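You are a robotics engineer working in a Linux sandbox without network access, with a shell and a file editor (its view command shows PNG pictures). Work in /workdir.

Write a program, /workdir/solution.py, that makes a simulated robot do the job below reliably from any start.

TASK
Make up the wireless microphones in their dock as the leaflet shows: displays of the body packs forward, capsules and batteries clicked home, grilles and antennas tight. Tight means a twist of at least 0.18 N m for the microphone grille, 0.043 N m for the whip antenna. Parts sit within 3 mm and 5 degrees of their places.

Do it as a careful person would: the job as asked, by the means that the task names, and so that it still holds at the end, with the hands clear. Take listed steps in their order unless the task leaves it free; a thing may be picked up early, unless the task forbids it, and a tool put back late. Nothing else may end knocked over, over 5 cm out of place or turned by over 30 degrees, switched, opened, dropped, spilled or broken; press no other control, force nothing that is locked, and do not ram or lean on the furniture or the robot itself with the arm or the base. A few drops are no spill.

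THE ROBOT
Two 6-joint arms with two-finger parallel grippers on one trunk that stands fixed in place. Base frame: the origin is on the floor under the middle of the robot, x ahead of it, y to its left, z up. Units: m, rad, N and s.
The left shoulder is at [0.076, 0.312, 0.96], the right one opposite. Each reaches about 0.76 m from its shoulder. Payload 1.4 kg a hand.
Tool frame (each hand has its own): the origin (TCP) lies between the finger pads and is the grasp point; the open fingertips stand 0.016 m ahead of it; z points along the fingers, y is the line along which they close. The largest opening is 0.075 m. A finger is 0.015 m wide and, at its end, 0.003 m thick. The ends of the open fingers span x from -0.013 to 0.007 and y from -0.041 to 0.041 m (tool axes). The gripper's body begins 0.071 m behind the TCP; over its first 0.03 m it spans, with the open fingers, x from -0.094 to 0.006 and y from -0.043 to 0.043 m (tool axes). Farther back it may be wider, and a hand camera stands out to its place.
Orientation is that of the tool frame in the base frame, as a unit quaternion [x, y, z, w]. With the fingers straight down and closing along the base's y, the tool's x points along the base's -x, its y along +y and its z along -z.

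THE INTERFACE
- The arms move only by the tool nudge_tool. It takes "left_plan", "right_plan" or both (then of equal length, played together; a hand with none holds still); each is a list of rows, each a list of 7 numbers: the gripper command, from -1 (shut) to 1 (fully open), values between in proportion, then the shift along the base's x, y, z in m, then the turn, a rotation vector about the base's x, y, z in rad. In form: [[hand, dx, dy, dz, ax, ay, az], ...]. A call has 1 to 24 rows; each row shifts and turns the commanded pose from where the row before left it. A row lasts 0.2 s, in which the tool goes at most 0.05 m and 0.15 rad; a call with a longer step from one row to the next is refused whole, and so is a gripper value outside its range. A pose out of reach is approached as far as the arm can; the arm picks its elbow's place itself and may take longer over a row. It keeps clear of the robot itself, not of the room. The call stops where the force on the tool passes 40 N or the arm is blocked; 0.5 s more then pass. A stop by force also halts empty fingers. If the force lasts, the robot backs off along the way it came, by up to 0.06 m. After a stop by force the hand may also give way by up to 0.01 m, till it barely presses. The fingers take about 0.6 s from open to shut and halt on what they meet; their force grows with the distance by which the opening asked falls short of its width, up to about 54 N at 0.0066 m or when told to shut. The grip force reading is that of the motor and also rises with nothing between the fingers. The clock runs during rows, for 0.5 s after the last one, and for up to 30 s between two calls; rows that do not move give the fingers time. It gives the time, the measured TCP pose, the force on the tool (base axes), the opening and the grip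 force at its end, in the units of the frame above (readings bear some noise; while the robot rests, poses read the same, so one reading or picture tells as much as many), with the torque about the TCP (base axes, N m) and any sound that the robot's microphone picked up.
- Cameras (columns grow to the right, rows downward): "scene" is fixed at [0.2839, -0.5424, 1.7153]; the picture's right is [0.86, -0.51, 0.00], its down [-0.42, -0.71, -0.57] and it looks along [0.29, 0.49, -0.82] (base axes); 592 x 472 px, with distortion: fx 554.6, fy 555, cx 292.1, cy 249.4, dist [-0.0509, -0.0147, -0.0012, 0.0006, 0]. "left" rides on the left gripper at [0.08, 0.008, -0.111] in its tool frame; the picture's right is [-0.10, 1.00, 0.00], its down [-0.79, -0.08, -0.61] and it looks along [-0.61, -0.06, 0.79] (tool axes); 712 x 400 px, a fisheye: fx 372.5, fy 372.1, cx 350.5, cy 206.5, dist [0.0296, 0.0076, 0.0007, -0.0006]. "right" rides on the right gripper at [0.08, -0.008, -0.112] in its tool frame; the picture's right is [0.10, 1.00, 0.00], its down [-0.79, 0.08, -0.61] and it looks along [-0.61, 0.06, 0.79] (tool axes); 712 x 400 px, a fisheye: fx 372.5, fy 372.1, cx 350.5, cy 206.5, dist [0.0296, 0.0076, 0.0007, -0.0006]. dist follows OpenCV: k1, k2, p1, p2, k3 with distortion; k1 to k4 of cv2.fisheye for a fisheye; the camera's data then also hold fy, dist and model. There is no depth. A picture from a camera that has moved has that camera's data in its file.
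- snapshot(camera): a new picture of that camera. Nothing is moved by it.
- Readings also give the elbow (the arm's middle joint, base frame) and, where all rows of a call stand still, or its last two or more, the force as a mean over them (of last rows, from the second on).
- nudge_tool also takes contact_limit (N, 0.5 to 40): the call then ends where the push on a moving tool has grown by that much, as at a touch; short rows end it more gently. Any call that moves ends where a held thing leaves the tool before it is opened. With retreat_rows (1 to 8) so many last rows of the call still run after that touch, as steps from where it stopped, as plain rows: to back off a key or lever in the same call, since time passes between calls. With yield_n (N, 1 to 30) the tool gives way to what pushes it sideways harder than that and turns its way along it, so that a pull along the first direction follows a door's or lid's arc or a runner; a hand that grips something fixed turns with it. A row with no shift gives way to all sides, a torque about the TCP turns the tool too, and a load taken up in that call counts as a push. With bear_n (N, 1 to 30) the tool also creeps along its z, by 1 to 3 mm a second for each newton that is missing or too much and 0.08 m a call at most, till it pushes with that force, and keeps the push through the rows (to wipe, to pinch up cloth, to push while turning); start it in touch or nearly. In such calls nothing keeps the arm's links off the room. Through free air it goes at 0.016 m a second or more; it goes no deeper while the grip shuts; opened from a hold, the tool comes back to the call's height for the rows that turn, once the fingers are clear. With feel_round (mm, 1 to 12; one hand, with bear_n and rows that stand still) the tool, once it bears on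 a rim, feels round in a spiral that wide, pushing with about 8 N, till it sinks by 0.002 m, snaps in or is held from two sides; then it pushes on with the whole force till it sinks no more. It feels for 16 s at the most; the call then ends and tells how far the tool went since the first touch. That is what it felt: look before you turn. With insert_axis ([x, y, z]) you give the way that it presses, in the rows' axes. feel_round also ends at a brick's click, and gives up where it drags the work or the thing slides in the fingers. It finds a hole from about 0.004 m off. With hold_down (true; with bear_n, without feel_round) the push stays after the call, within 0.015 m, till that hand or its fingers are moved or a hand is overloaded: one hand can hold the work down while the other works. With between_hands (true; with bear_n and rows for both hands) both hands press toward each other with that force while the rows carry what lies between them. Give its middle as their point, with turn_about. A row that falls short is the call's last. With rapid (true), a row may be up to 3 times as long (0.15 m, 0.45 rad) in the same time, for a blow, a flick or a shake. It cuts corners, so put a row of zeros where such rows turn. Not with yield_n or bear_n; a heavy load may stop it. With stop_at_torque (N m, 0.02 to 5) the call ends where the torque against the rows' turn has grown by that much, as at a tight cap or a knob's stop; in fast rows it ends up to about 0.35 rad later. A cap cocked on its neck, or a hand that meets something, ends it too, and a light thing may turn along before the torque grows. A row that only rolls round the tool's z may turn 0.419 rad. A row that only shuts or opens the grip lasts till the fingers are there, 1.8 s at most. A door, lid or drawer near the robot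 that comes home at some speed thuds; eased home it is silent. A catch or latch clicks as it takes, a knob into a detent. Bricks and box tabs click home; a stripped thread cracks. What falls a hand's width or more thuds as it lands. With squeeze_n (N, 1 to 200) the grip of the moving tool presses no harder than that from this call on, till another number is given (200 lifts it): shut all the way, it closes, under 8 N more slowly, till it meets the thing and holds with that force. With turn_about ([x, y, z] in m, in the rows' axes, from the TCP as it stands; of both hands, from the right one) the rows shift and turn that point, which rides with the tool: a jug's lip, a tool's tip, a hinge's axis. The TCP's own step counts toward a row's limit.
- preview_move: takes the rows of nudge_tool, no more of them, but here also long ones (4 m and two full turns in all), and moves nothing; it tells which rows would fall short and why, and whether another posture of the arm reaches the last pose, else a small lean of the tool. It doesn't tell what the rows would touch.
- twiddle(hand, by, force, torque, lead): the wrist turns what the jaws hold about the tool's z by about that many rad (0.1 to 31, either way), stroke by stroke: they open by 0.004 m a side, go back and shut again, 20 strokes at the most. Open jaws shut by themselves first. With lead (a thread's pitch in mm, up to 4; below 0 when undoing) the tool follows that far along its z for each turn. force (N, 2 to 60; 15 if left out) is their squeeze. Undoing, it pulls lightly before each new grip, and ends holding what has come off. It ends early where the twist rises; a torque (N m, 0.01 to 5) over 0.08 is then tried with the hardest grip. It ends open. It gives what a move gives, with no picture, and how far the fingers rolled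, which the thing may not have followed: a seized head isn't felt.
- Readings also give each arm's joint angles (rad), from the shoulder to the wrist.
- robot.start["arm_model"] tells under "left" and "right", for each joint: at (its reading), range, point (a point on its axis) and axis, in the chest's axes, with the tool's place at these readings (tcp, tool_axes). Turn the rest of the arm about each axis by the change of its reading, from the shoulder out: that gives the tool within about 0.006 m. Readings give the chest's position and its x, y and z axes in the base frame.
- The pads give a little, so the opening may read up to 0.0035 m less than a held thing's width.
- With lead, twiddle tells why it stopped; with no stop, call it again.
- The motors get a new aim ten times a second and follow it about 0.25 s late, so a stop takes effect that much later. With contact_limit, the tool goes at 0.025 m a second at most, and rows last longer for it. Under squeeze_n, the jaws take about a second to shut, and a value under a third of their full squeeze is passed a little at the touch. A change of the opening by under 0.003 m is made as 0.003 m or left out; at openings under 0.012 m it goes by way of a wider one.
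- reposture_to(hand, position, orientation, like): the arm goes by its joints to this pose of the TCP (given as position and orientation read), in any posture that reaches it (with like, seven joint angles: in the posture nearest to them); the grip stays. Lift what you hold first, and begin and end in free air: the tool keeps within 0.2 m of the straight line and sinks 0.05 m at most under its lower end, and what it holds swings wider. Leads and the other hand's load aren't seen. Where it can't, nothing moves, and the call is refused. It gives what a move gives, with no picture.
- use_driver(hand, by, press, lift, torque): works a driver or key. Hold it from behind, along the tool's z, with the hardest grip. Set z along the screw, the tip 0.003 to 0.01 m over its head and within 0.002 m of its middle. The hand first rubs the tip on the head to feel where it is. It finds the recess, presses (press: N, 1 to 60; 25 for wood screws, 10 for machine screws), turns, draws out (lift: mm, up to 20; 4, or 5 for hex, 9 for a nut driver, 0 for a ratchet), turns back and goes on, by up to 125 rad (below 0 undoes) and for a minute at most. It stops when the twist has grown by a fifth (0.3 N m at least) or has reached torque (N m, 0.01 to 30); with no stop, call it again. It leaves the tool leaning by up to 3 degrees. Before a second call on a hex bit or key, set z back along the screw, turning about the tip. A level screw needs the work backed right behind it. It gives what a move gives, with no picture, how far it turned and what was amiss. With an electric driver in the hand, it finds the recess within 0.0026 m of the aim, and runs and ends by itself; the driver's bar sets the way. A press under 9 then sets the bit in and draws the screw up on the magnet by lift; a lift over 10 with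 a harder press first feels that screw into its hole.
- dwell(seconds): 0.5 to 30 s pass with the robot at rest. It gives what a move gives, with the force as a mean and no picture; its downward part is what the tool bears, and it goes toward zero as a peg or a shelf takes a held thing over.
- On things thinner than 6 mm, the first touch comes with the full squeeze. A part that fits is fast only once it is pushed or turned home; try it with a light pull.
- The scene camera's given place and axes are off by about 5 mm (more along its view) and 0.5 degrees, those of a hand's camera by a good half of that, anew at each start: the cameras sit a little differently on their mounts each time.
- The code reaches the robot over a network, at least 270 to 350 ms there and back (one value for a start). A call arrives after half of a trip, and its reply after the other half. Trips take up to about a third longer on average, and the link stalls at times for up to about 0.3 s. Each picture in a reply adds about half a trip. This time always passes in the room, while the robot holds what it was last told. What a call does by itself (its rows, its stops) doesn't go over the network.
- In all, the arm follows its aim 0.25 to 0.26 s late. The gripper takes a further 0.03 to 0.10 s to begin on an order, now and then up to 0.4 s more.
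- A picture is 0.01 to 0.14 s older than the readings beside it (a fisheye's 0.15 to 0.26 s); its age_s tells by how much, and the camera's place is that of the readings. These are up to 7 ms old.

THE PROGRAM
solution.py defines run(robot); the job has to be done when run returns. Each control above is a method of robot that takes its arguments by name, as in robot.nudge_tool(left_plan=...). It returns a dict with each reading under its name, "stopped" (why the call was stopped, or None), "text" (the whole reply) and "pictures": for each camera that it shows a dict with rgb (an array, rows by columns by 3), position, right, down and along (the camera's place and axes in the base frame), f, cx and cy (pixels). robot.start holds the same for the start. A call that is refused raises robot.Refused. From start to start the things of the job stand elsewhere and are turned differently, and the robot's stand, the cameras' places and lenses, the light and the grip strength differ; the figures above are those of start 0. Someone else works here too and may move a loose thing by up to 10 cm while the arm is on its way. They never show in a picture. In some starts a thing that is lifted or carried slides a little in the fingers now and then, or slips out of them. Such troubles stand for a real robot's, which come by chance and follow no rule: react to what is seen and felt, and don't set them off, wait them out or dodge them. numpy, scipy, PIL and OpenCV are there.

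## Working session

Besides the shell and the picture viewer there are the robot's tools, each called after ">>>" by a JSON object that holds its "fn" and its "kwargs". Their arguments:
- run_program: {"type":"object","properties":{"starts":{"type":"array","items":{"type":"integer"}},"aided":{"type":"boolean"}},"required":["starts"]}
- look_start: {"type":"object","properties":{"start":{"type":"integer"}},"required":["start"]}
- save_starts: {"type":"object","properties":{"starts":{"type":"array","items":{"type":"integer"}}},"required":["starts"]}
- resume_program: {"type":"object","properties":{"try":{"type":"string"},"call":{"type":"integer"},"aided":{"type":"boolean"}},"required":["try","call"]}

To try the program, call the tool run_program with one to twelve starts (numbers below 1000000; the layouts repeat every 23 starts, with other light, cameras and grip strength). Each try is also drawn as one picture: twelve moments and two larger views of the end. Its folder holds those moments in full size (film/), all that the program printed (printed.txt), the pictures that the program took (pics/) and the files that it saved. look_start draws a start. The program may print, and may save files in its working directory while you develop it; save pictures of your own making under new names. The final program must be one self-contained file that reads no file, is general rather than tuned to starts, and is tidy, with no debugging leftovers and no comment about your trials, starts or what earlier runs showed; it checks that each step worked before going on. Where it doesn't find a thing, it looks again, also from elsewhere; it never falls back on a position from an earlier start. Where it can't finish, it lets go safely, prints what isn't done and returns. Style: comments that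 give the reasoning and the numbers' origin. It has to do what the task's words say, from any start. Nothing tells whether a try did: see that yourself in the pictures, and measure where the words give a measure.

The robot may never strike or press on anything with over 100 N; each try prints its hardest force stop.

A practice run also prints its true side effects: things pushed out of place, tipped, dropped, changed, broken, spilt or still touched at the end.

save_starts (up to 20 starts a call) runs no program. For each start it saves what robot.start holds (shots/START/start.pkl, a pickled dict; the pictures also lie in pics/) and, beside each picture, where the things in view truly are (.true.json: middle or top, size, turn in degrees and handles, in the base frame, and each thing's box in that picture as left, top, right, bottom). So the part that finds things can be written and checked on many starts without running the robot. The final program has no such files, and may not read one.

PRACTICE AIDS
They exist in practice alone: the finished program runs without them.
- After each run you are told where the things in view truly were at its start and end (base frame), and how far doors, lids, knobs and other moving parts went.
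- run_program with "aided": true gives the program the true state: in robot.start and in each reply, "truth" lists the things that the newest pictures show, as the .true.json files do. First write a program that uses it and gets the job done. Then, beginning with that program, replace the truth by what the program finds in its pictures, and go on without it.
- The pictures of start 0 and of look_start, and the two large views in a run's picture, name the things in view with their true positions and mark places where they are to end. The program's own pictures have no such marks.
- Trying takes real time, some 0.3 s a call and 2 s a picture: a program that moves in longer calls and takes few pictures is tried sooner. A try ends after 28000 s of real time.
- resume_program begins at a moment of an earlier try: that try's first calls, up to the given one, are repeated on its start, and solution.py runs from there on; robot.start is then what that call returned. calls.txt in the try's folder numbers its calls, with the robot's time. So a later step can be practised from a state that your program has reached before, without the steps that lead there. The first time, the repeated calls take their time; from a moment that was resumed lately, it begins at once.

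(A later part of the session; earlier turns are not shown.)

```bash
cd /workdir && cut -c1-250 runs/030*/dbg.txt
```

```text
turn -15 miss [-0.4  1.5  0.7 -0.7  3.7 10.7] T 0.13 w 11.9 gf 17.8 antenn(613 -70 878 y-74 t1) black (616 -48 797 y-89 t1) 
room [-0.]
turn -30 miss [ -0.9  -0.7   0.9   0.8   1.8 146.5] T 0.10 w 11.9 gf 17.6 antenn(612 -70 878 y-81 t1) black (615 -48 797 y-89 t1) 
room [-0.]
turn -38 miss [ -0.8  -1.    0.9  -3.    8.5 283.7] T 0.09 w 11.9 gf 17.3 antenn(613 -70 878 y-81 t1) black (615 -48 797 y-90 t1) 
room [-0.]
time: 142.6
left_position: [0.5447, -0.0059, 0.826]
left_orientation: [0.822, 0.411, 0.197, 0.341]
left_contact_force: [-0.3, 1.4, 2.3]
left_wrist_torque: [0.04, 0.07, 0.1]
left_width: 0.0749
left_grasp_force: 0.0
left_joint angles: [0.654, 0.768, 0.0, 1.728, -0.162, 1.623, -1.581]
left_elbow: [0.2209, 0.176, 1.15]
right_position: [0.6104, -0.0695, 0.8625]
right_orientation: [0.008, 0.888, -0.003, 0.459]
right_contact_force: [-3.2, -2.2, 0.7]
right_wrist_torque: [0.0, 0.0, 0.09]
right_width: 0.0119
right_grasp_force: 17.3
right_joint angles: [0.485, 0.801, 0.0, 1.429, 0.017, 1.972, 0.307]
right_elbow: [0.2451, -0.2019, 1.1442]
right joints allow a turn about the tool's z of: [1.745, 0.0]
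chest position: [-0.0001, 0.0001, 0.9601]
chest axes: [[1.0, 0.0, 0.0], [0.0, 1.0, 0.0], [0.0, 0.0, 1.0]]
```

```bash
cd /workdir
cat > dev/x9.py <<'E'
def parts_apart(w, arm, q):
    other = w.other(arm); T = arm.tool(q); o = np.array([0, arm.width / 2, 0])
    mine = {'fing': place(T, np.vstack([FINGER_SKINS[0] - o, FINGER_SKINS[1] + o])), 'palm': place(T, PALM_SKIN)}
    c, r = arm.balls(q); oc, orr = other.balls(other.q); out = []
    names = ['cam', 'strut', 'strut', 'strut', 'motor', 'motor', 'wrist', 'pitch', 'pitch'] + ['fore'] * 6 + ['upper'] * 4
    items = [(k, v, 0) for k, v in mine.items()] + [(names[i], c[i:i + 1], r[i]) for i in range(len(r))]
    for n, P, rad in items:
        for s, U in other.bodies(): out.append((s.distance(place(inverse(U), P)).min() - rad, n, s.name))
        for i in range(len(orr)): out.append((np.linalg.norm(P - oc[i], axis=1).min() - rad - orr[i], n, names[i]))
    out.sort(); return ' '.join('%s-%s %.0f' % (a, b, d * 1e3) for d, a, b in out[:3])
def run(robot):
    global H
    import re
    robot = Spy(robot); w, arm, thing, pack, spin = restore(robot, '028', 86); H = Hands(w)
    rng = np.random.default_rng(0); shown = 0
    for k in range(36):
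        a = w.arms[k % 2]; o = w.other(a)
        target = place(o.T, [(0, 0, 0), (0.08, 0, -0.11), (-0.044, 0, -0.11), (-0.044, 0, -0.2)][rng.integers(4)]) - place(a.T, [(0, 0, 0), (0.08, 0, -0.11), (-0.044, 0, -0.11)][rng.integers(3)])
        d = np.r_[target + rng.normal(size=3) * 0.02, rng.normal(size=3) * 0.15] / 24
        r = robot.r.preview_move(**{a.side + '_plan': [[a.grip, *d]] * 24})
        if shown < 1: print({k: str(v)[:900] for k, v in r.items() if k != 'pictures'}); shown += 1
        m = re.findall(r'rows? (\d+)', r['text'])
        if m: n = int(m[0]); print(k, n, 'step %.1f' % (np.linalg.norm(d[:3]) * 1e3), parts_apart(w, a, joints_for(a.side, moved(a.aim, d * (n - 1)))), '|', r['text'][:130].replace('\n', ' '))
E
dev/build.sh dev/common.py dev/x9.py
```

```text
(no output)
```

>>> {"fn": "resume_program", "kwargs": {"try": "028_start17", "call": 86, "aided": true}}

```text
start 17: the program ran to its end; ended at 150 s after 36 calls; force stops 0; side effects: radio aerial0 is still touched; picture: runs/031_start17/film.png
truly, at the start (base frame, m): charging dock middle [0.605, -0.018, 0.765], turned -88.0 degrees; microphone handle middle [0.477, 0.207, 0.758], turned -93.0 degrees; red channel ring middle [0.472, -0.031, 0.748], turned -81.0 degrees; microphone handle middle [0.658, 0.235, 0.758], turned -102.0 degrees; blue channel ring middle [0.409, 0.045, 0.748], turned 44.0 degrees; black body pack middle [0.696, -0.288, 0.786], turned -70.0 degrees; beige body pack middle [0.439, -0.49, 0.786], turned 59.0 degrees; microphone capsule middle [0.484, 0.026, 0.752], turned 101.0 degrees; microphone grille middle [0.455, -0.103, 0.77], turned -102.0 degrees; microphone capsule middle [0.458, 0.137, 0.752], turned 41.0 degrees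; microphone grille middle [0.598, -0.286, 0.77], turned -166.0 degrees; whip antenna middle [0.489, -0.281, 0.788], turned -90.0 degrees; slim battery middle [0.422, -0.199, 0.749], turned -32.0 degrees; whip antenna middle [0.488, -0.321, 0.788], turned -90.0 degrees; slim battery middle [0.69, -0.389, 0.749], turned 143.0 degrees; parts holder middle [0.488, -0.343, 0.75], turned -90.0 degrees
truly, at the end (base frame, m): charging dock middle [0.605, -0.018, 0.765], turned -88.0 degrees; microphone handle middle [0.477, 0.207, 0.758], turned -93.0 degrees; red channel ring middle [0.472, -0.031, 0.748], turned -81.0 degrees; microphone handle middle [0.658, 0.235, 0.758], turned -102.0 degrees; blue channel ring middle [0.409, 0.045, 0.748], turned 44.0 degrees; black body pack middle [0.615, -0.047, 0.797], turned -88.0 degrees; beige body pack middle [0.439, -0.49, 0.786], turned 59.0 degrees; microphone capsule middle [0.484, 0.026, 0.752], turned 101.0 degrees; microphone grille middle [0.455, -0.103, 0.77], turned -102.0 degrees; microphone capsule middle [0.458, 0.137, 0.752], turned 41.0 degrees; microphone grille middle [0.598, -0.286, 0.77], turned -166.0 degrees; whip antenna middle [0.612, -0.07, 0.878], turned -60.0 degrees; slim battery middle [0.422, -0.199, 0.749], turned -32.0 degrees; whip antenna middle [0.489, -0.321, 0.788], turned -91.0 degrees; slim battery middle [0.69, -0.389, 0.749], turned 143.0 degrees; leaflet middle [0.895, 0.056, 0.875], turned -79.0 degrees
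```

```bash
cd /workdir && head -1 runs/031*/dbg.txt | cut -c1-1200; tail -n +2 runs/031*/dbg.txt | cut -c1-170
```

```text
{'stopped': 'None', 'text': 'left hand would fall short: row 5, 6, 7, 8, 9, 10, 11, 12, 13, 14, 15, 16, 17, 18, 19, 20, 21, 22, 23, 24 (row 5: the arm would meet the other arm; short by 0.008 m and 0.0 rad; no clear posture reaches the last pose from here; it does with the tool turned by [-0.227, -0.471, 0.035] rad about the base axes)', 'left hand would fall short': 'row 5, 6, 7, 8, 9, 10, 11, 12, 13, 14, 15, 16, 17, 18, 19, 20, 21, 22, 23, 24 (row 5: the arm would meet the other arm; short by 0.008 m and 0.0 rad; no clear posture reaches the last pose from here; it does with the tool turned by [-0.227, -0.471, 0.035] rad about the base axes)', 'truth': "[{'name': 'charging dock', 'centre': [0.605, -0.018, 0.765], 'size': [0.324, 0.1, 0.046], 'yaw': -88.0, 'tilt': 0, 'foot_top_z': [0.742, 0.788]}, {'name': 'microphone handle', 'centre': [0.477, 0.207, 0.758], 'size': [0.034, 0.034, 0.163], 'yaw': -93.0, 'tilt': 89, 'foot_top_z': [0.74, 0.776]}, {'name': 'red channel ring', 'centre': [0.472, -0.031, 0.748], 'size': [0.035, 0.035, 0.012], 'yaw': -81.0, 'tilt': 0, 'foot_top_z': [0.742, 0.754]}, {'name': 'microphone handle', 'centre': [0.658, 0.235, 0.758], 'size': [0.034, 0.034, 0.16
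0 5 step 10.0 fing-palm -7 fing-finger 4 fing-strut 9 | left hand would fall short: row 5, 6, 7, 8, 9, 10, 11, 12, 13, 14, 15, 16, 17, 18, 19, 20, 21, 22, 23, 24 (row 5: 
1 8 step 8.1 fing-finger -12 palm-palm -8 palm-motor -7 | right hand would fall short: row 8, 9, 10, 11, 12, 13, 14, 15, 16, 17, 18, 19, 20, 21, 22, 23, 24 (row 8: the ar
2 7 step 7.2 fing-palm -7 fing-finger -4 palm-palm 7 | left hand would fall short: row 7, 8, 9, 10, 11, 12, 13, 14, 15, 16, 17, 18, 19, 20, 21, 22, 23, 24 (row 7: the arm
3 13 step 4.5 palm-palm -13 motor-finger -12 fing-finger -12 | right hand would fall short: row 13, 14, 15, 16, 17, 18, 19, 20, 21, 22, 23, 24 (row 13: the arm would meet
4 9 step 6.1 fing-cam -3 palm-cam 2 fing-finger 2 | left hand would fall short: row 9, 10, 11, 12, 13, 14, 15, 16, 17, 18, 19, 20, 21, 22, 23, 24 (row 9: the arm would me
5 9 step 8.4 strut-finger -14 palm-palm -13 fing-finger -10 | right hand would fall short: row 9, 10, 11, 12, 13, 14, 15, 16, 17, 18, 19, 20, 21, 22, 23, 24 (row 9: the a
6 4 step 8.3 fing-palm -3 fing-finger 6 palm-palm 11 | left hand would fall short: row 4, 5, 6, 7, 8, 9, 10, 11, 12, 13, 14, 15, 16, 17, 18, 19, 20, 21, 22, 23, 24 (row 4
7 8 step 7.5 fing-finger -11 palm-finger -8 motor-finger -6 | right hand would fall short: row 8, 9, 10, 11, 12, 13, 14, 15, 16, 17, 18, 19, 20, 21, 22, 23, 24 (row 8: th
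8 5 step 11.0 fing-palm -7 fing-finger 3 fing-strut 4 | left hand would fall short: row 5, 6, 7, 8, 9, 10, 11, 12, 13, 14, 15, 16, 17, 18, 19, 20, 21, 22, 23, 24 (row 5: 
9 18 step 5.4 cam-motor -36 cam-motor -19 strut-motor -16 | right hand would fall short: row 18, 19, 20, 21, 22, 23, 24 (row 18: the arm would meet the other arm; short b
10 6 step 7.6 fing-palm -8 fing-finger -3 fing-strut 4 | left hand would fall short: row 6, 7, 8, 9, 10, 11, 12, 13, 14, 15, 16, 17, 18, 19, 20, 21, 22, 23, 24 (row 6: th
11 7 step 7.0 palm-finger -7 strut-finger -4 strut-finger -4 | right hand would fall short: row 7, 8, 9, 10, 11, 12, 13, 14, 15, 16, 17, 18, 19, 20, 21, 22, 23, 24 (row 7
12 8 step 6.9 fing-finger -11 fing-palm -9 palm-palm -3 | left hand would fall short: row 8, 9, 10, 11, 12, 13, 14, 15, 16, 17, 18, 19, 20, 21, 22, 23, 24 (row 8: the arm
13 9 step 6.5 wrist-finger -11 palm-finger -10 motor-finger -9 | right hand would fall short: row 9, 10, 11, 12, 13, 14, 15, 16, 17, 18, 19, 20, 21, 22, 23, 24 (row 9: th
14 8 step 7.1 fing-cam -4 fing-finger -2 palm-cam 0 | left hand would fall short: row 8, 9, 10, 11, 12, 13, 14, 15, 16, 17, 18, 19, 20, 21, 22, 23, 24 (row 8: the arm wou
15 6 step 8.9 fing-finger -9 palm-finger -9 wrist-finger -6 | right hand would fall short: row 6, 7, 8, 9, 10, 11, 12, 13, 14, 15, 16, 17, 18, 19, 20, 21, 22, 23, 24 (row
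16 9 step 7.4 fing-finger -10 palm-finger 3 palm-palm 4 | left hand would fall short: row 9, 10, 11, 12, 13, 14, 15, 16, 17, 18, 19, 20, 21, 22, 23, 24 (row 9: the arm wo
17 9 step 6.5 strut-finger -15 palm-finger -8 strut-finger -4 | right hand would fall short: row 9, 10, 11, 12, 13, 14, 15, 16, 17, 18, 19, 20, 21, 22, 23, 24 (row 9: the
19 14 step 9.8 cam-palm -29 strut-palm -9 cam-finger -4 | right hand would fall short: row 14, 15, 16, 17, 18, 19, 20, 21, 22, 23, 24 (row 14: the arm is stretched; short
20 13 step 7.4 motor-palm -11 palm-finger -9 fing-finger -8 | left hand would fall short: row 13, 14, 15, 16, 17, 18, 19, 20, 21, 22, 23, 24 (row 13: the arm would meet t
21 8 step 7.8 fing-finger -12 palm-palm -9 palm-finger -6 | right hand would fall short: row 8, 9, 10, 11, 12, 13, 14, 15, 16, 17, 18, 19, 20, 21, 22, 23, 24 (row 8: the 
22 12 step 7.1 fing-palm -13 fing-finger -9 motor-palm -9 | left hand would fall short: row 12, 13, 14, 15, 16, 17, 18, 19, 20, 21, 22, 23, 24 (row 12: the arm would meet
23 8 step 8.1 fing-finger -12 palm-finger -8 strut-finger -6 | right hand would fall short: row 8, 9, 10, 11, 12, 13, 14, 15, 16, 17, 18, 19, 20, 21, 22, 23, 24 (row 8: t
24 6 step 8.4 fing-palm -13 fing-finger -7 palm-palm 1 | left hand would fall short: row 6, 7, 8, 9, 10, 11, 12, 13, 14, 15, 16, 17, 18, 19, 20, 21, 22, 23, 24 (row 6: th
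25 11 step 5.3 motor-finger -15 palm-palm -13 fing-finger -12 | right hand would fall short: row 11, 12, 13, 14, 15, 16, 17, 18, 19, 20, 21, 22, 23, 24 (row 11: the arm w
26 9 step 7.9 fing-finger -10 palm-palm 2 palm-finger 4 | left hand would fall short: row 9, 10, 11, 12, 13, 14, 15, 16, 17, 18, 19, 20, 21, 22, 23, 24 (row 9: the arm wo
27 11 step 6.8 fing-finger -10 strut-palm -7 palm-palm -1 | right hand would fall short: row 11, 12, 13, 14, 15, 16, 17, 18, 19, 20, 21, 22, 23, 24 (row 11: the arm would
28 10 step 5.8 fing-palm -14 fing-finger -11 palm-palm -5 | left hand would fall short: row 10, 11, 12, 13, 14, 15, 16, 17, 18, 19, 20, 21, 22, 23, 24 (row 10: the arm wo
29 7 step 8.3 strut-finger -16 fing-finger -10 strut-finger -9 | right hand would fall short: row 7, 8, 9, 10, 11, 12, 13, 14, 15, 16, 17, 18, 19, 20, 21, 22, 23, 24 (row
30 21 step 3.8 fing-strut 4 fing-strut 10 fing-cam 12 | left hand would fall short: row 21, 22, 23, 24 (row 21: the arm would meet the other arm; short by 0.004 m and 0.0
31 7 step 8.6 strut-finger -12 fing-finger -8 strut-palm -4 | right hand would fall short: row 7, 8, 9, 10, 11, 12, 13, 14, 15, 16, 17, 18, 19, 20, 21, 22, 23, 24 (row 7:
32 20 step 3.8 fing-cam -9 palm-cam -8 palm-strut -3 | left hand would fall short: row 20, 21, 22, 23, 24 (row 20: the arm would meet the other arm; short by 0.004 m and 
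33 7 step 5.8 fing-finger -9 palm-finger -8 strut-finger -5 | right hand would fall short: row 7, 8, 9, 10, 11, 12, 13, 14, 15, 16, 17, 18, 19, 20, 21, 22, 23, 24 (row 7:
34 14 step 5.5 motor-palm -13 fing-finger -10 palm-finger -8 | left hand would fall short: row 14, 15, 16, 17, 18, 19, 20, 21, 22, 23, 24 (row 14: the arm would meet the 
35 13 step 5.2 palm-motor -17 fing-finger -11 palm-palm -9 | right hand would fall short: row 13, 14, 15, 16, 17, 18, 19, 20, 21, 22, 23, 24 (row 13: the arm would meet t
```

```bash
cd /workdir
cat > dev/x9.py <<'E'
def run(robot):
    global H
    robot = Spy(robot); w, arm, thing, pack, spin = restore(robot, '028', 86); H = Hands(w)
    say = lambda tag, said='': print(tag, 'miss', gap(arm.T, arm.tool(arm.goal))[[0, 1, 2, 5]] * 1e3, 'T %.2f' % arm.torque[2], 'w %.1f' % (arm.width * 1e3), 'gf', robot.last[arm.side + '_grasp_force'], tr(w, thing, pack), said)
    H.park(w.other(arm))
    G = inverse(thing.local); T0 = shift(thing.T[:3, 3]) @ rot_z(np.arctan2(thing.T[1, 0], thing.T[0, 0]))
    def arc(a, b, **k):
        n = int(abs(b - a) / 6) + 1
        return arm.follow(arm.joints(np.array([T0 @ rot_z(x * DEG) @ G for x in np.linspace(a, b, n + 1)[1:]])), **k)
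    say('first', arc(0, -35, free=False))
    H.let_go(arm, pack, spread_of((.3, .3, 1), (.5, .5, .1)), shift(0.022, 0, 0.0843)); w.look(arm); print(thing.local[:3, 3] * 1e3, pack.local[:3, 3] * 1e3)
    cost, g, a0, a1, door = Swings(w, arm, thing.T, TURNING[ANTENNA]).widest(); a0, a1, now = a0 / DEG, a1 / DEG, door / DEG; G = TURNING[ANTENNA].T[g]
    print('swing', cost, TILTS[g % len(TILTS)] / DEG, a0, a1, now); T0 = thing.T
    H.travel(arm, arm.joints(T0 @ rot_z(door) @ G @ shift(0, 0, -BACK_OFF)), 0.026); w.look(arm); T0 = thing.T
    arm.follow(arm.line(T0 @ rot_z(door) @ G), speed=0.4)
    for k, sq in enumerate([5] * 15 + [8, 8, 12, 12, 16, 16, 22, 22, 30, 30, 40, 40]):
        arc(now, a1); arm.shut(sq); said = arc(a1, a0, free=False, speed=0.8); now = a0; say('%d sq %d' % (k, sq), said); arm.open_to(0.026)
        if k % 3 == 2:
            thing.shake(1); w.look(arm); print('      local', thing.local[:3, 3] * 1e3); T0 = thing.T
        if k == 22: checkpoint(robot, (w, arm, thing, pack))
E
dev/build.sh dev/common.py dev/x9.py
```

```text
(no output)
```

>>> {"fn": "resume_program", "kwargs": {"try": "028_start17", "call": 86, "aided": true}}

```text
start 17: the program ran to its end; ended at 644 s after 154 calls; force stops 0; side effects: none; picture: runs/032_start17/film.png
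truly, at the start (base frame, m): charging dock middle [0.605, -0.018, 0.765], turned -88.0 degrees; microphone handle middle [0.477, 0.207, 0.758], turned -93.0 degrees; red channel ring middle [0.472, -0.031, 0.748], turned -81.0 degrees; microphone handle middle [0.658, 0.235, 0.758], turned -102.0 degrees; blue channel ring middle [0.409, 0.045, 0.748], turned 44.0 degrees; black body pack middle [0.696, -0.288, 0.786], turned -70.0 degrees; beige body pack middle [0.439, -0.49, 0.786], turned 59.0 degrees; microphone capsule middle [0.484, 0.026, 0.752], turned 101.0 degrees; microphone grille middle [0.455, -0.103, 0.77], turned -102.0 degrees; microphone capsule middle [0.458, 0.137, 0.752], turned 41.0 degrees; microphone grille middle [0.598, -0.286, 0.77], turned -166.0 degrees; whip antenna middle [0.489, -0.281, 0.788], turned -90.0 degrees; slim battery middle [0.422, -0.199, 0.749], turned -32.0 degrees; whip antenna middle [0.488, -0.321, 0.788], turned -90.0 degrees; slim battery middle [0.69, -0.389, 0.749], turned 143.0 degrees; parts holder middle [0.488, -0.343, 0.75], turned -90.0 degrees
truly, at the end (base frame, m): charging dock middle [0.605, -0.018, 0.765], turned -88.0 degrees; microphone handle middle [0.477, 0.207, 0.758], turned -93.0 degrees; red channel ring middle [0.472, -0.031, 0.748], turned -81.0 degrees; microphone handle middle [0.658, 0.235, 0.758], turned -102.0 degrees; blue channel ring middle [0.409, 0.045, 0.748], turned 44.0 degrees; black body pack middle [0.616, -0.048, 0.796], turned -90.0 degrees; beige body pack middle [0.439, -0.49, 0.786], turned 59.0 degrees; microphone capsule middle [0.484, 0.026, 0.752], turned 101.0 degrees; microphone grille middle [0.455, -0.103, 0.77], turned -102.0 degrees; microphone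 capsule middle [0.458, 0.137, 0.752], turned 41.0 degrees; microphone grille middle [0.598, -0.286, 0.77], turned -166.0 degrees; whip antenna middle [0.614, -0.07, 0.876], turned -62.0 degrees; slim battery middle [0.422, -0.199, 0.749], turned -32.0 degrees; whip antenna middle [0.489, -0.321, 0.788], turned -91.0 degrees; slim battery middle [0.69, -0.389, 0.749], turned 143.0 degrees; leaflet middle [0.895, 0.056, 0.875], turned -79.0 degrees
```

```bash
cd /workdir && cut -c1-170 runs/032*/dbg.txt | grep -v look
```

```text
first miss [-1.2  1.9  0.2  4.7] T 0.09 w 11.9 gf 17.1 antenn(613 -70 878 y-94 t1) black (616 -48 797 y-89 t1) 
[22.1  0.  84.7] [30.   9.7 10.4]
swing 2.378566357179939 59.99999999999999 59.99999999999999 160.0 110.0
0 sq 5 miss [-0.6  0.4 -0.3  7.7] T 0.05 w 12.3 gf 5.9 antenn(615 -71 878 y167 t1) black (616 -48 797 y-90 t1) 
1 sq 5 miss [-1.   1.4 -0.7  8.3] T 0.07 w 12.3 gf 9.7 antenn(615 -71 878 y67 t1) black (616 -48 797 y-90 t1) 
2 sq 5 miss [-0.8  1.3 -0.7  7.7] T 0.05 w 12.3 gf 6.3 antenn(614 -70 878 y-31 t0) black (616 -48 797 y-90 t0) 
      local [22.2  0.  84.1]
3 sq 5 miss [ 0.   1.4 -0.4 11.3] T 0.05 w 12.3 gf 5.3 antenn(613 -70 878 y-122 t0) black (616 -48 797 y-90 t0) 
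4 sq 5 miss [-0.5  1.2 -0.8  6. ] T 0.05 w 12.3 gf 6.4 antenn(613 -70 877 y140 t1) black (616 -48 797 y-90 t1) 
5 sq 5 miss [-1.1  2.1 -2.1 11.3] T 0.03 w 12.6 gf 5.6 antenn(614 -70 877 y40 t0) black (616 -48 797 y-90 t0) 
      local [22.  -0.1 83.5]
6 sq 5 miss [ 0.   1.1 -0.6  3.3] T 0.03 w 12.3 gf 8.5 antenn(613 -70 877 y-58 t1) black (616 -48 797 y-90 t1) 
7 sq 5 miss [-0.2  1.1 -0.7  8. ] T 0.04 w 12.3 gf 6.0 antenn(612 -70 877 y-152 t1) black (615 -48 797 y-90 t1) 
8 sq 5 miss [ 0.5  1.5 -0.5  2.7] T 0.10 w 12.3 gf 6.2 antenn(614 -70 877 y113 t0) black (616 -48 797 y-90 t0) 
      local [22.  -0.1 82.9]
9 sq 5 miss [-0.3  0.8 -1.1  6.1] T 0.10 w 12.6 gf 6.0 antenn(612 -70 877 y15 t1) black (615 -48 797 y-89 t1) 
10 sq 5 miss [-1.   2.4 -1.5  8.7] T 0.13 w 12.3 gf 6.3 antenn(614 -70 876 y-53 t0) black (616 -48 797 y-90 t0) 
11 sq 5 miss [-0.1  2.1 -0.2  5. ] T 0.14 w 12.3 gf 6.2 antenn(614 -70 876 y-56 t0) black (616 -47 797 y-90 t0) 
      local [21.9 -0.2 82.5]
12 sq 5 miss [-0.6  1.9 -0.9 11.5] T 0.13 w 12.3 gf 5.2 antenn(614 -70 876 y-56 t0) black (616 -48 797 y-90 t0) 
13 sq 5 miss [-0.2  2.   0.5 11.1] T 0.07 w 12.3 gf 6.1 antenn(613 -69 876 y-56 t0) black (616 -47 797 y-90 t0) 
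14 sq 5 miss [-1.2  2.2 -1.4 12.2] T 0.09 w 12.3 gf 6.6 antenn(614 -70 876 y-56 t0) black (616 -48 797 y-90 t0) 
      local [21.8 -0.2 82.5]
15 sq 8 miss [ 0.2  1.8 -1.1  7.2] T 0.12 w 12.3 gf 9.0 antenn(613 -70 876 y-62 t0) black (616 -48 797 y-90 t0) 
16 sq 8 miss [-0.5  2.2 -1.  10. ] T 0.15 w 12.3 gf 9.8 antenn(614 -70 876 y-62 t0) black (616 -47 797 y-90 t0) 
17 sq 12 miss [ 0.2  1.8 -0.   7. ] T 0.12 w 12.3 gf 10.5 antenn(614 -70 876 y-62 t0) black (616 -48 797 y-90 t0) 
      local [21.7 -0.5 82.5]
18 sq 12 miss [ 0.4  0.8 -0.4  9.6] T 0.14 w 12.3 gf 11.3 antenn(611 -70 876 y-61 t1) black (615 -48 797 y-89 t1) 
19 sq 16 miss [0.8 0.4 0.2 1.4] T 0.10 w 11.9 gf 13.7 antenn(610 -69 877 y-60 t2) black (615 -48 797 y-89 t2) 
20 sq 16 miss [ 2.1 -0.1  1.2  1.7] T 0.09 w 11.5 gf 13.2 antenn(610 -70 877 y-60 t2) black (615 -48 797 y-89 t2) 
      local [21.2 -0.7 82.5]
21 sq 22 miss [ 1.3  0.2 -0.7  6.1] T 0.07 w 11.5 gf 22.0 antenn(612 -70 876 y-61 t1) black (615 -48 797 y-90 t1) 
22 sq 22 miss [1.2 0.3 0.1 5.8] T 0.11 w 11.9 gf 19.1 antenn(612 -69 876 y-61 t1) black (615 -48 797 y-90 t1) 
CHECKPOINT 218
23 sq 30 miss [ 1.7  0.7  0.4 12.6] T 0.24 w 11.5 gf 30.6 antenn(613 -70 876 y-62 t0) black (616 -48 797 y-91 t0) 
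      local [21.4 -0.8 82.4]
24 sq 30 miss [-0.3  1.8 -0.6 12.6] T 0.23 w 11.5 gf 29.3 antenn(613 -70 876 y-62 t0) black (616 -48 797 y-91 t0) 
25 sq 40 miss [-0.1  2.1  0.1 14.3] T 0.20 w 11.5 gf 29.5 antenn(613 -69 876 y-62 t0) black (616 -48 797 y-91 t0) 
26 sq 40 miss [-0.8  1.7  0.3 13.8] T 0.18 w 11.5 gf 30.4 antenn(614 -69 876 y-62 t0) black (616 -48 797 y-91 t0) 
      local [21.2 -1.2 82.4]
```

```bash
cd /workdir && ls -la . src dev && wc -l src/*.py dev/*.py
```

```text
.:
total 128
drwxr-xr-x 10 agent agent  4096 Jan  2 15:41 .
drwxr-xr-x 22 root  root   4096 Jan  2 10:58 ..
drwxr-xr-x  2 agent agent  4096 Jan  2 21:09 __pycache__
drwxr-xr-x  2 agent agent  4096 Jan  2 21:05 dev
drwxr-xr-x  2 agent agent  4096 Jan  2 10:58 pics
drwxr-xr-x 33 agent agent  4096 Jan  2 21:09 runs
drwxr-xr-x 25 agent agent  4096 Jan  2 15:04 shots
-rw-r--r--  1 agent agent 81814 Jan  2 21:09 solution.py
drwxr-xr-x  2 agent agent  4096 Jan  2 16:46 src
drwxr-xr-x  3 agent agent  4096 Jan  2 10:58 start0
drwxr-xr-x  2 agent agent  4096 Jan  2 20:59 view

dev:
total 44292
drwxr-xr-x  2 agent agent     4096 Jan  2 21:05 .
drwxr-xr-x 10 agent agent     4096 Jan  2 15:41 ..
-rw-r--r--  1 agent agent      844 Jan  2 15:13 an1.py
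-rw-r--r--  1 agent agent      690 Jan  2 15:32 an10.py
-rw-r--r--  1 agent agent     2317 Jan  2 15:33 an11.py
-rw-r--r--  1 agent agent     2521 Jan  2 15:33 an12.py
-rw-r--r--  1 agent agent      935 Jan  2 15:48 an13.py
-rw-r--r--  1 agent agent      944 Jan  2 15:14 an2.py
-rw-r--r--  1 agent agent     1034 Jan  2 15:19 an3.py
-rw-r--r--  1 agent agent     2394 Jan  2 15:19 an4.py
-rw-r--r--  1 agent agent     1423 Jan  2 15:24 an4b.py
-rw-r--r--  1 agent agent     2141 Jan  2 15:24 an5.py
-rw-r--r--  1 agent agent     1197 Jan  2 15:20 an6.py
-rw-r--r--  1 agent agent     1214 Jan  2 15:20 an7.py
-rw-r--r--  1 agent agent     1847 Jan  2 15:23 an8.py
-rw-r--r--  1 agent agent     1443 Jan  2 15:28 an9.py
-rwxr-xr-x  1 agent agent      107 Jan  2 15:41 build.sh
-rw-r--r--  1 agent agent      879 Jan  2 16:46 common.py
-rw-r--r--  1 agent agent     1679 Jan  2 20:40 crops.py
-rw-r--r--  1 agent agent     5901 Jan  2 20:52 dbg.py
-rw-r--r--  1 agent agent     1549 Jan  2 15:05 geo.py
-rw-r--r--  1 agent agent     1630 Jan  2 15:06 kin.py
-rw-r--r--  1 agent agent      685 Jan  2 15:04 mont.py
-rw-r--r--  1 agent agent      625 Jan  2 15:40 offline.py
-rw-r--r--  1 agent agent      612 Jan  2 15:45 ovs.py
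-rw-r--r--  1 agent agent     3172 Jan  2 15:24 parts0.py
-rw-r--r--  1 agent agent     1238 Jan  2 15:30 plot.py
-rw-r--r--  1 agent agent 44625047 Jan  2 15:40 posed17.pkl
-rw-r--r--  1 agent agent   496565 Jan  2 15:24 poses.pkl
-rw-r--r--  1 agent agent     1556 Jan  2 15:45 profile.py
-rw-r--r--  1 agent agent     1926 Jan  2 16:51 rect.py
-rw-r--r--  1 agent agent     4031 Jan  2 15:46 shapefit.py
-rw-r--r--  1 agent agent      928 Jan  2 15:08 sheet.py
-rw-r--r--  1 agent agent      476 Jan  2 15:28 t1.py
-rw-r--r--  1 agent agent      351 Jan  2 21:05 t10.py
-rw-r--r--  1 agent agent     1034 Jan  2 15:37 t2.py
-rw-r--r--  1 agent agent     1170 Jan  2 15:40 t3.py
-rw-r--r--  1 agent agent      782 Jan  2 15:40 t4.py
-rw-r--r--  1 agent agent      830 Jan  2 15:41 t5.py
-rw-r--r--  1 agent agent     1104 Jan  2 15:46 t6.py
-rw-r--r--  1 agent agent      966 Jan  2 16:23 t7.py
-rw-r--r--  1 agent agent     1222 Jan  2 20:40 t8.py
-rw-r--r--  1 agent agent      651 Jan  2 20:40 t9.py
-rw-r--r--  1 agent agent     9234 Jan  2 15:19 track0.py
-rw-r--r--  1 agent agent      603 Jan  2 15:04 truth_tab.py
-rw-r--r--  1 agent agent     1548 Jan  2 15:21 x1.py
-rw-r--r--  1 agent agent     1339 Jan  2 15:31 x2.py
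-rw-r--r--  1 agent agent     2448 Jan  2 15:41 x3.py
-rw-r--r--  1 agent agent     2586 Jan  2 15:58 x4.py
-rw-r--r--  1 agent agent     1099 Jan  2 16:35 x5.py
-rw-r--r--  1 agent agent     1151 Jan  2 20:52 x6.py
-rw-r--r--  1 agent agent     1156 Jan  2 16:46 x7.py
-rw-r--r--  1 agent agent     1445 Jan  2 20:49 x8.py
-rw-r--r--  1 agent agent     1676 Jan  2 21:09 x9.py
-rw-r--r--  1 agent agent     1184 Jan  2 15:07 x_base.py

src:
total 96
drwxr-xr-x  2 agent agent  4096 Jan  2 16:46 .
drwxr-xr-x 10 agent agent  4096 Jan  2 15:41 ..
-rw-r--r--  1 agent agent  5223 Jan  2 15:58 a_geometry.py
-rw-r--r--  1 agent agent  9921 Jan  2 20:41 b_shapes.py
-rw-r--r--  1 agent agent 15284 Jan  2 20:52 c_vision.py
-rw-r--r--  1 agent agent 12468 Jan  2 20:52 d_arm.py
-rw-r--r--  1 agent agent 10406 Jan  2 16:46 e_world.py
-rw-r--r--  1 agent agent 10350 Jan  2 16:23 f_plan.py
-rw-r--r--  1 agent agent  9706 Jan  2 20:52 g_skills.py
   150 src/a_geometry.py
   182 src/b_shapes.py
   310 src/c_vision.py
   245 src/d_arm.py
   194 src/e_world.py
   208 src/f_plan.py
   193 src/g_skills.py
    18 dev/an1.py
    13 dev/an10.py
    29 dev/an11.py
    33 dev/an12.py
    19 dev/an13.py
    19 dev/an2.py
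    18 dev/an3.py
    38 dev/an4.py
    31 dev/an4b.py
    30 dev/an5.py
    18 dev/an6.py
    15 dev/an7.py
    30 dev/an8.py
    28 dev/an9.py
    12 dev/common.py
    26 dev/crops.py
    94 dev/dbg.py
    32 dev/geo.py
    29 dev/kin.py
    15 dev/mont.py
    12 dev/offline.py
     9 dev/ovs.py
    40 dev/parts0.py
    18 dev/plot.py
    14 dev/profile.py
    22 dev/rect.py
    56 dev/shapefit.py
    19 dev/sheet.py
    10 dev/t1.py
     6 dev/t10.py
    12 dev/t2.py
    14 dev/t3.py
    12 dev/t4.py
     9 dev/t5.py
     8 dev/t6.py
    15 dev/t7.py
     8 dev/t8.py
    10 dev/t9.py
   158 dev/track0.py
    13 dev/truth_tab.py
    26 dev/x1.py
    22 dev/x2.py
    37 dev/x3.py
    42 dev/x4.py
    18 dev/x5.py
    23 dev/x6.py
    19 dev/x7.py
    20 dev/x8.py
    20 dev/x9.py
    19 dev/x_base.py
  2740 total
```

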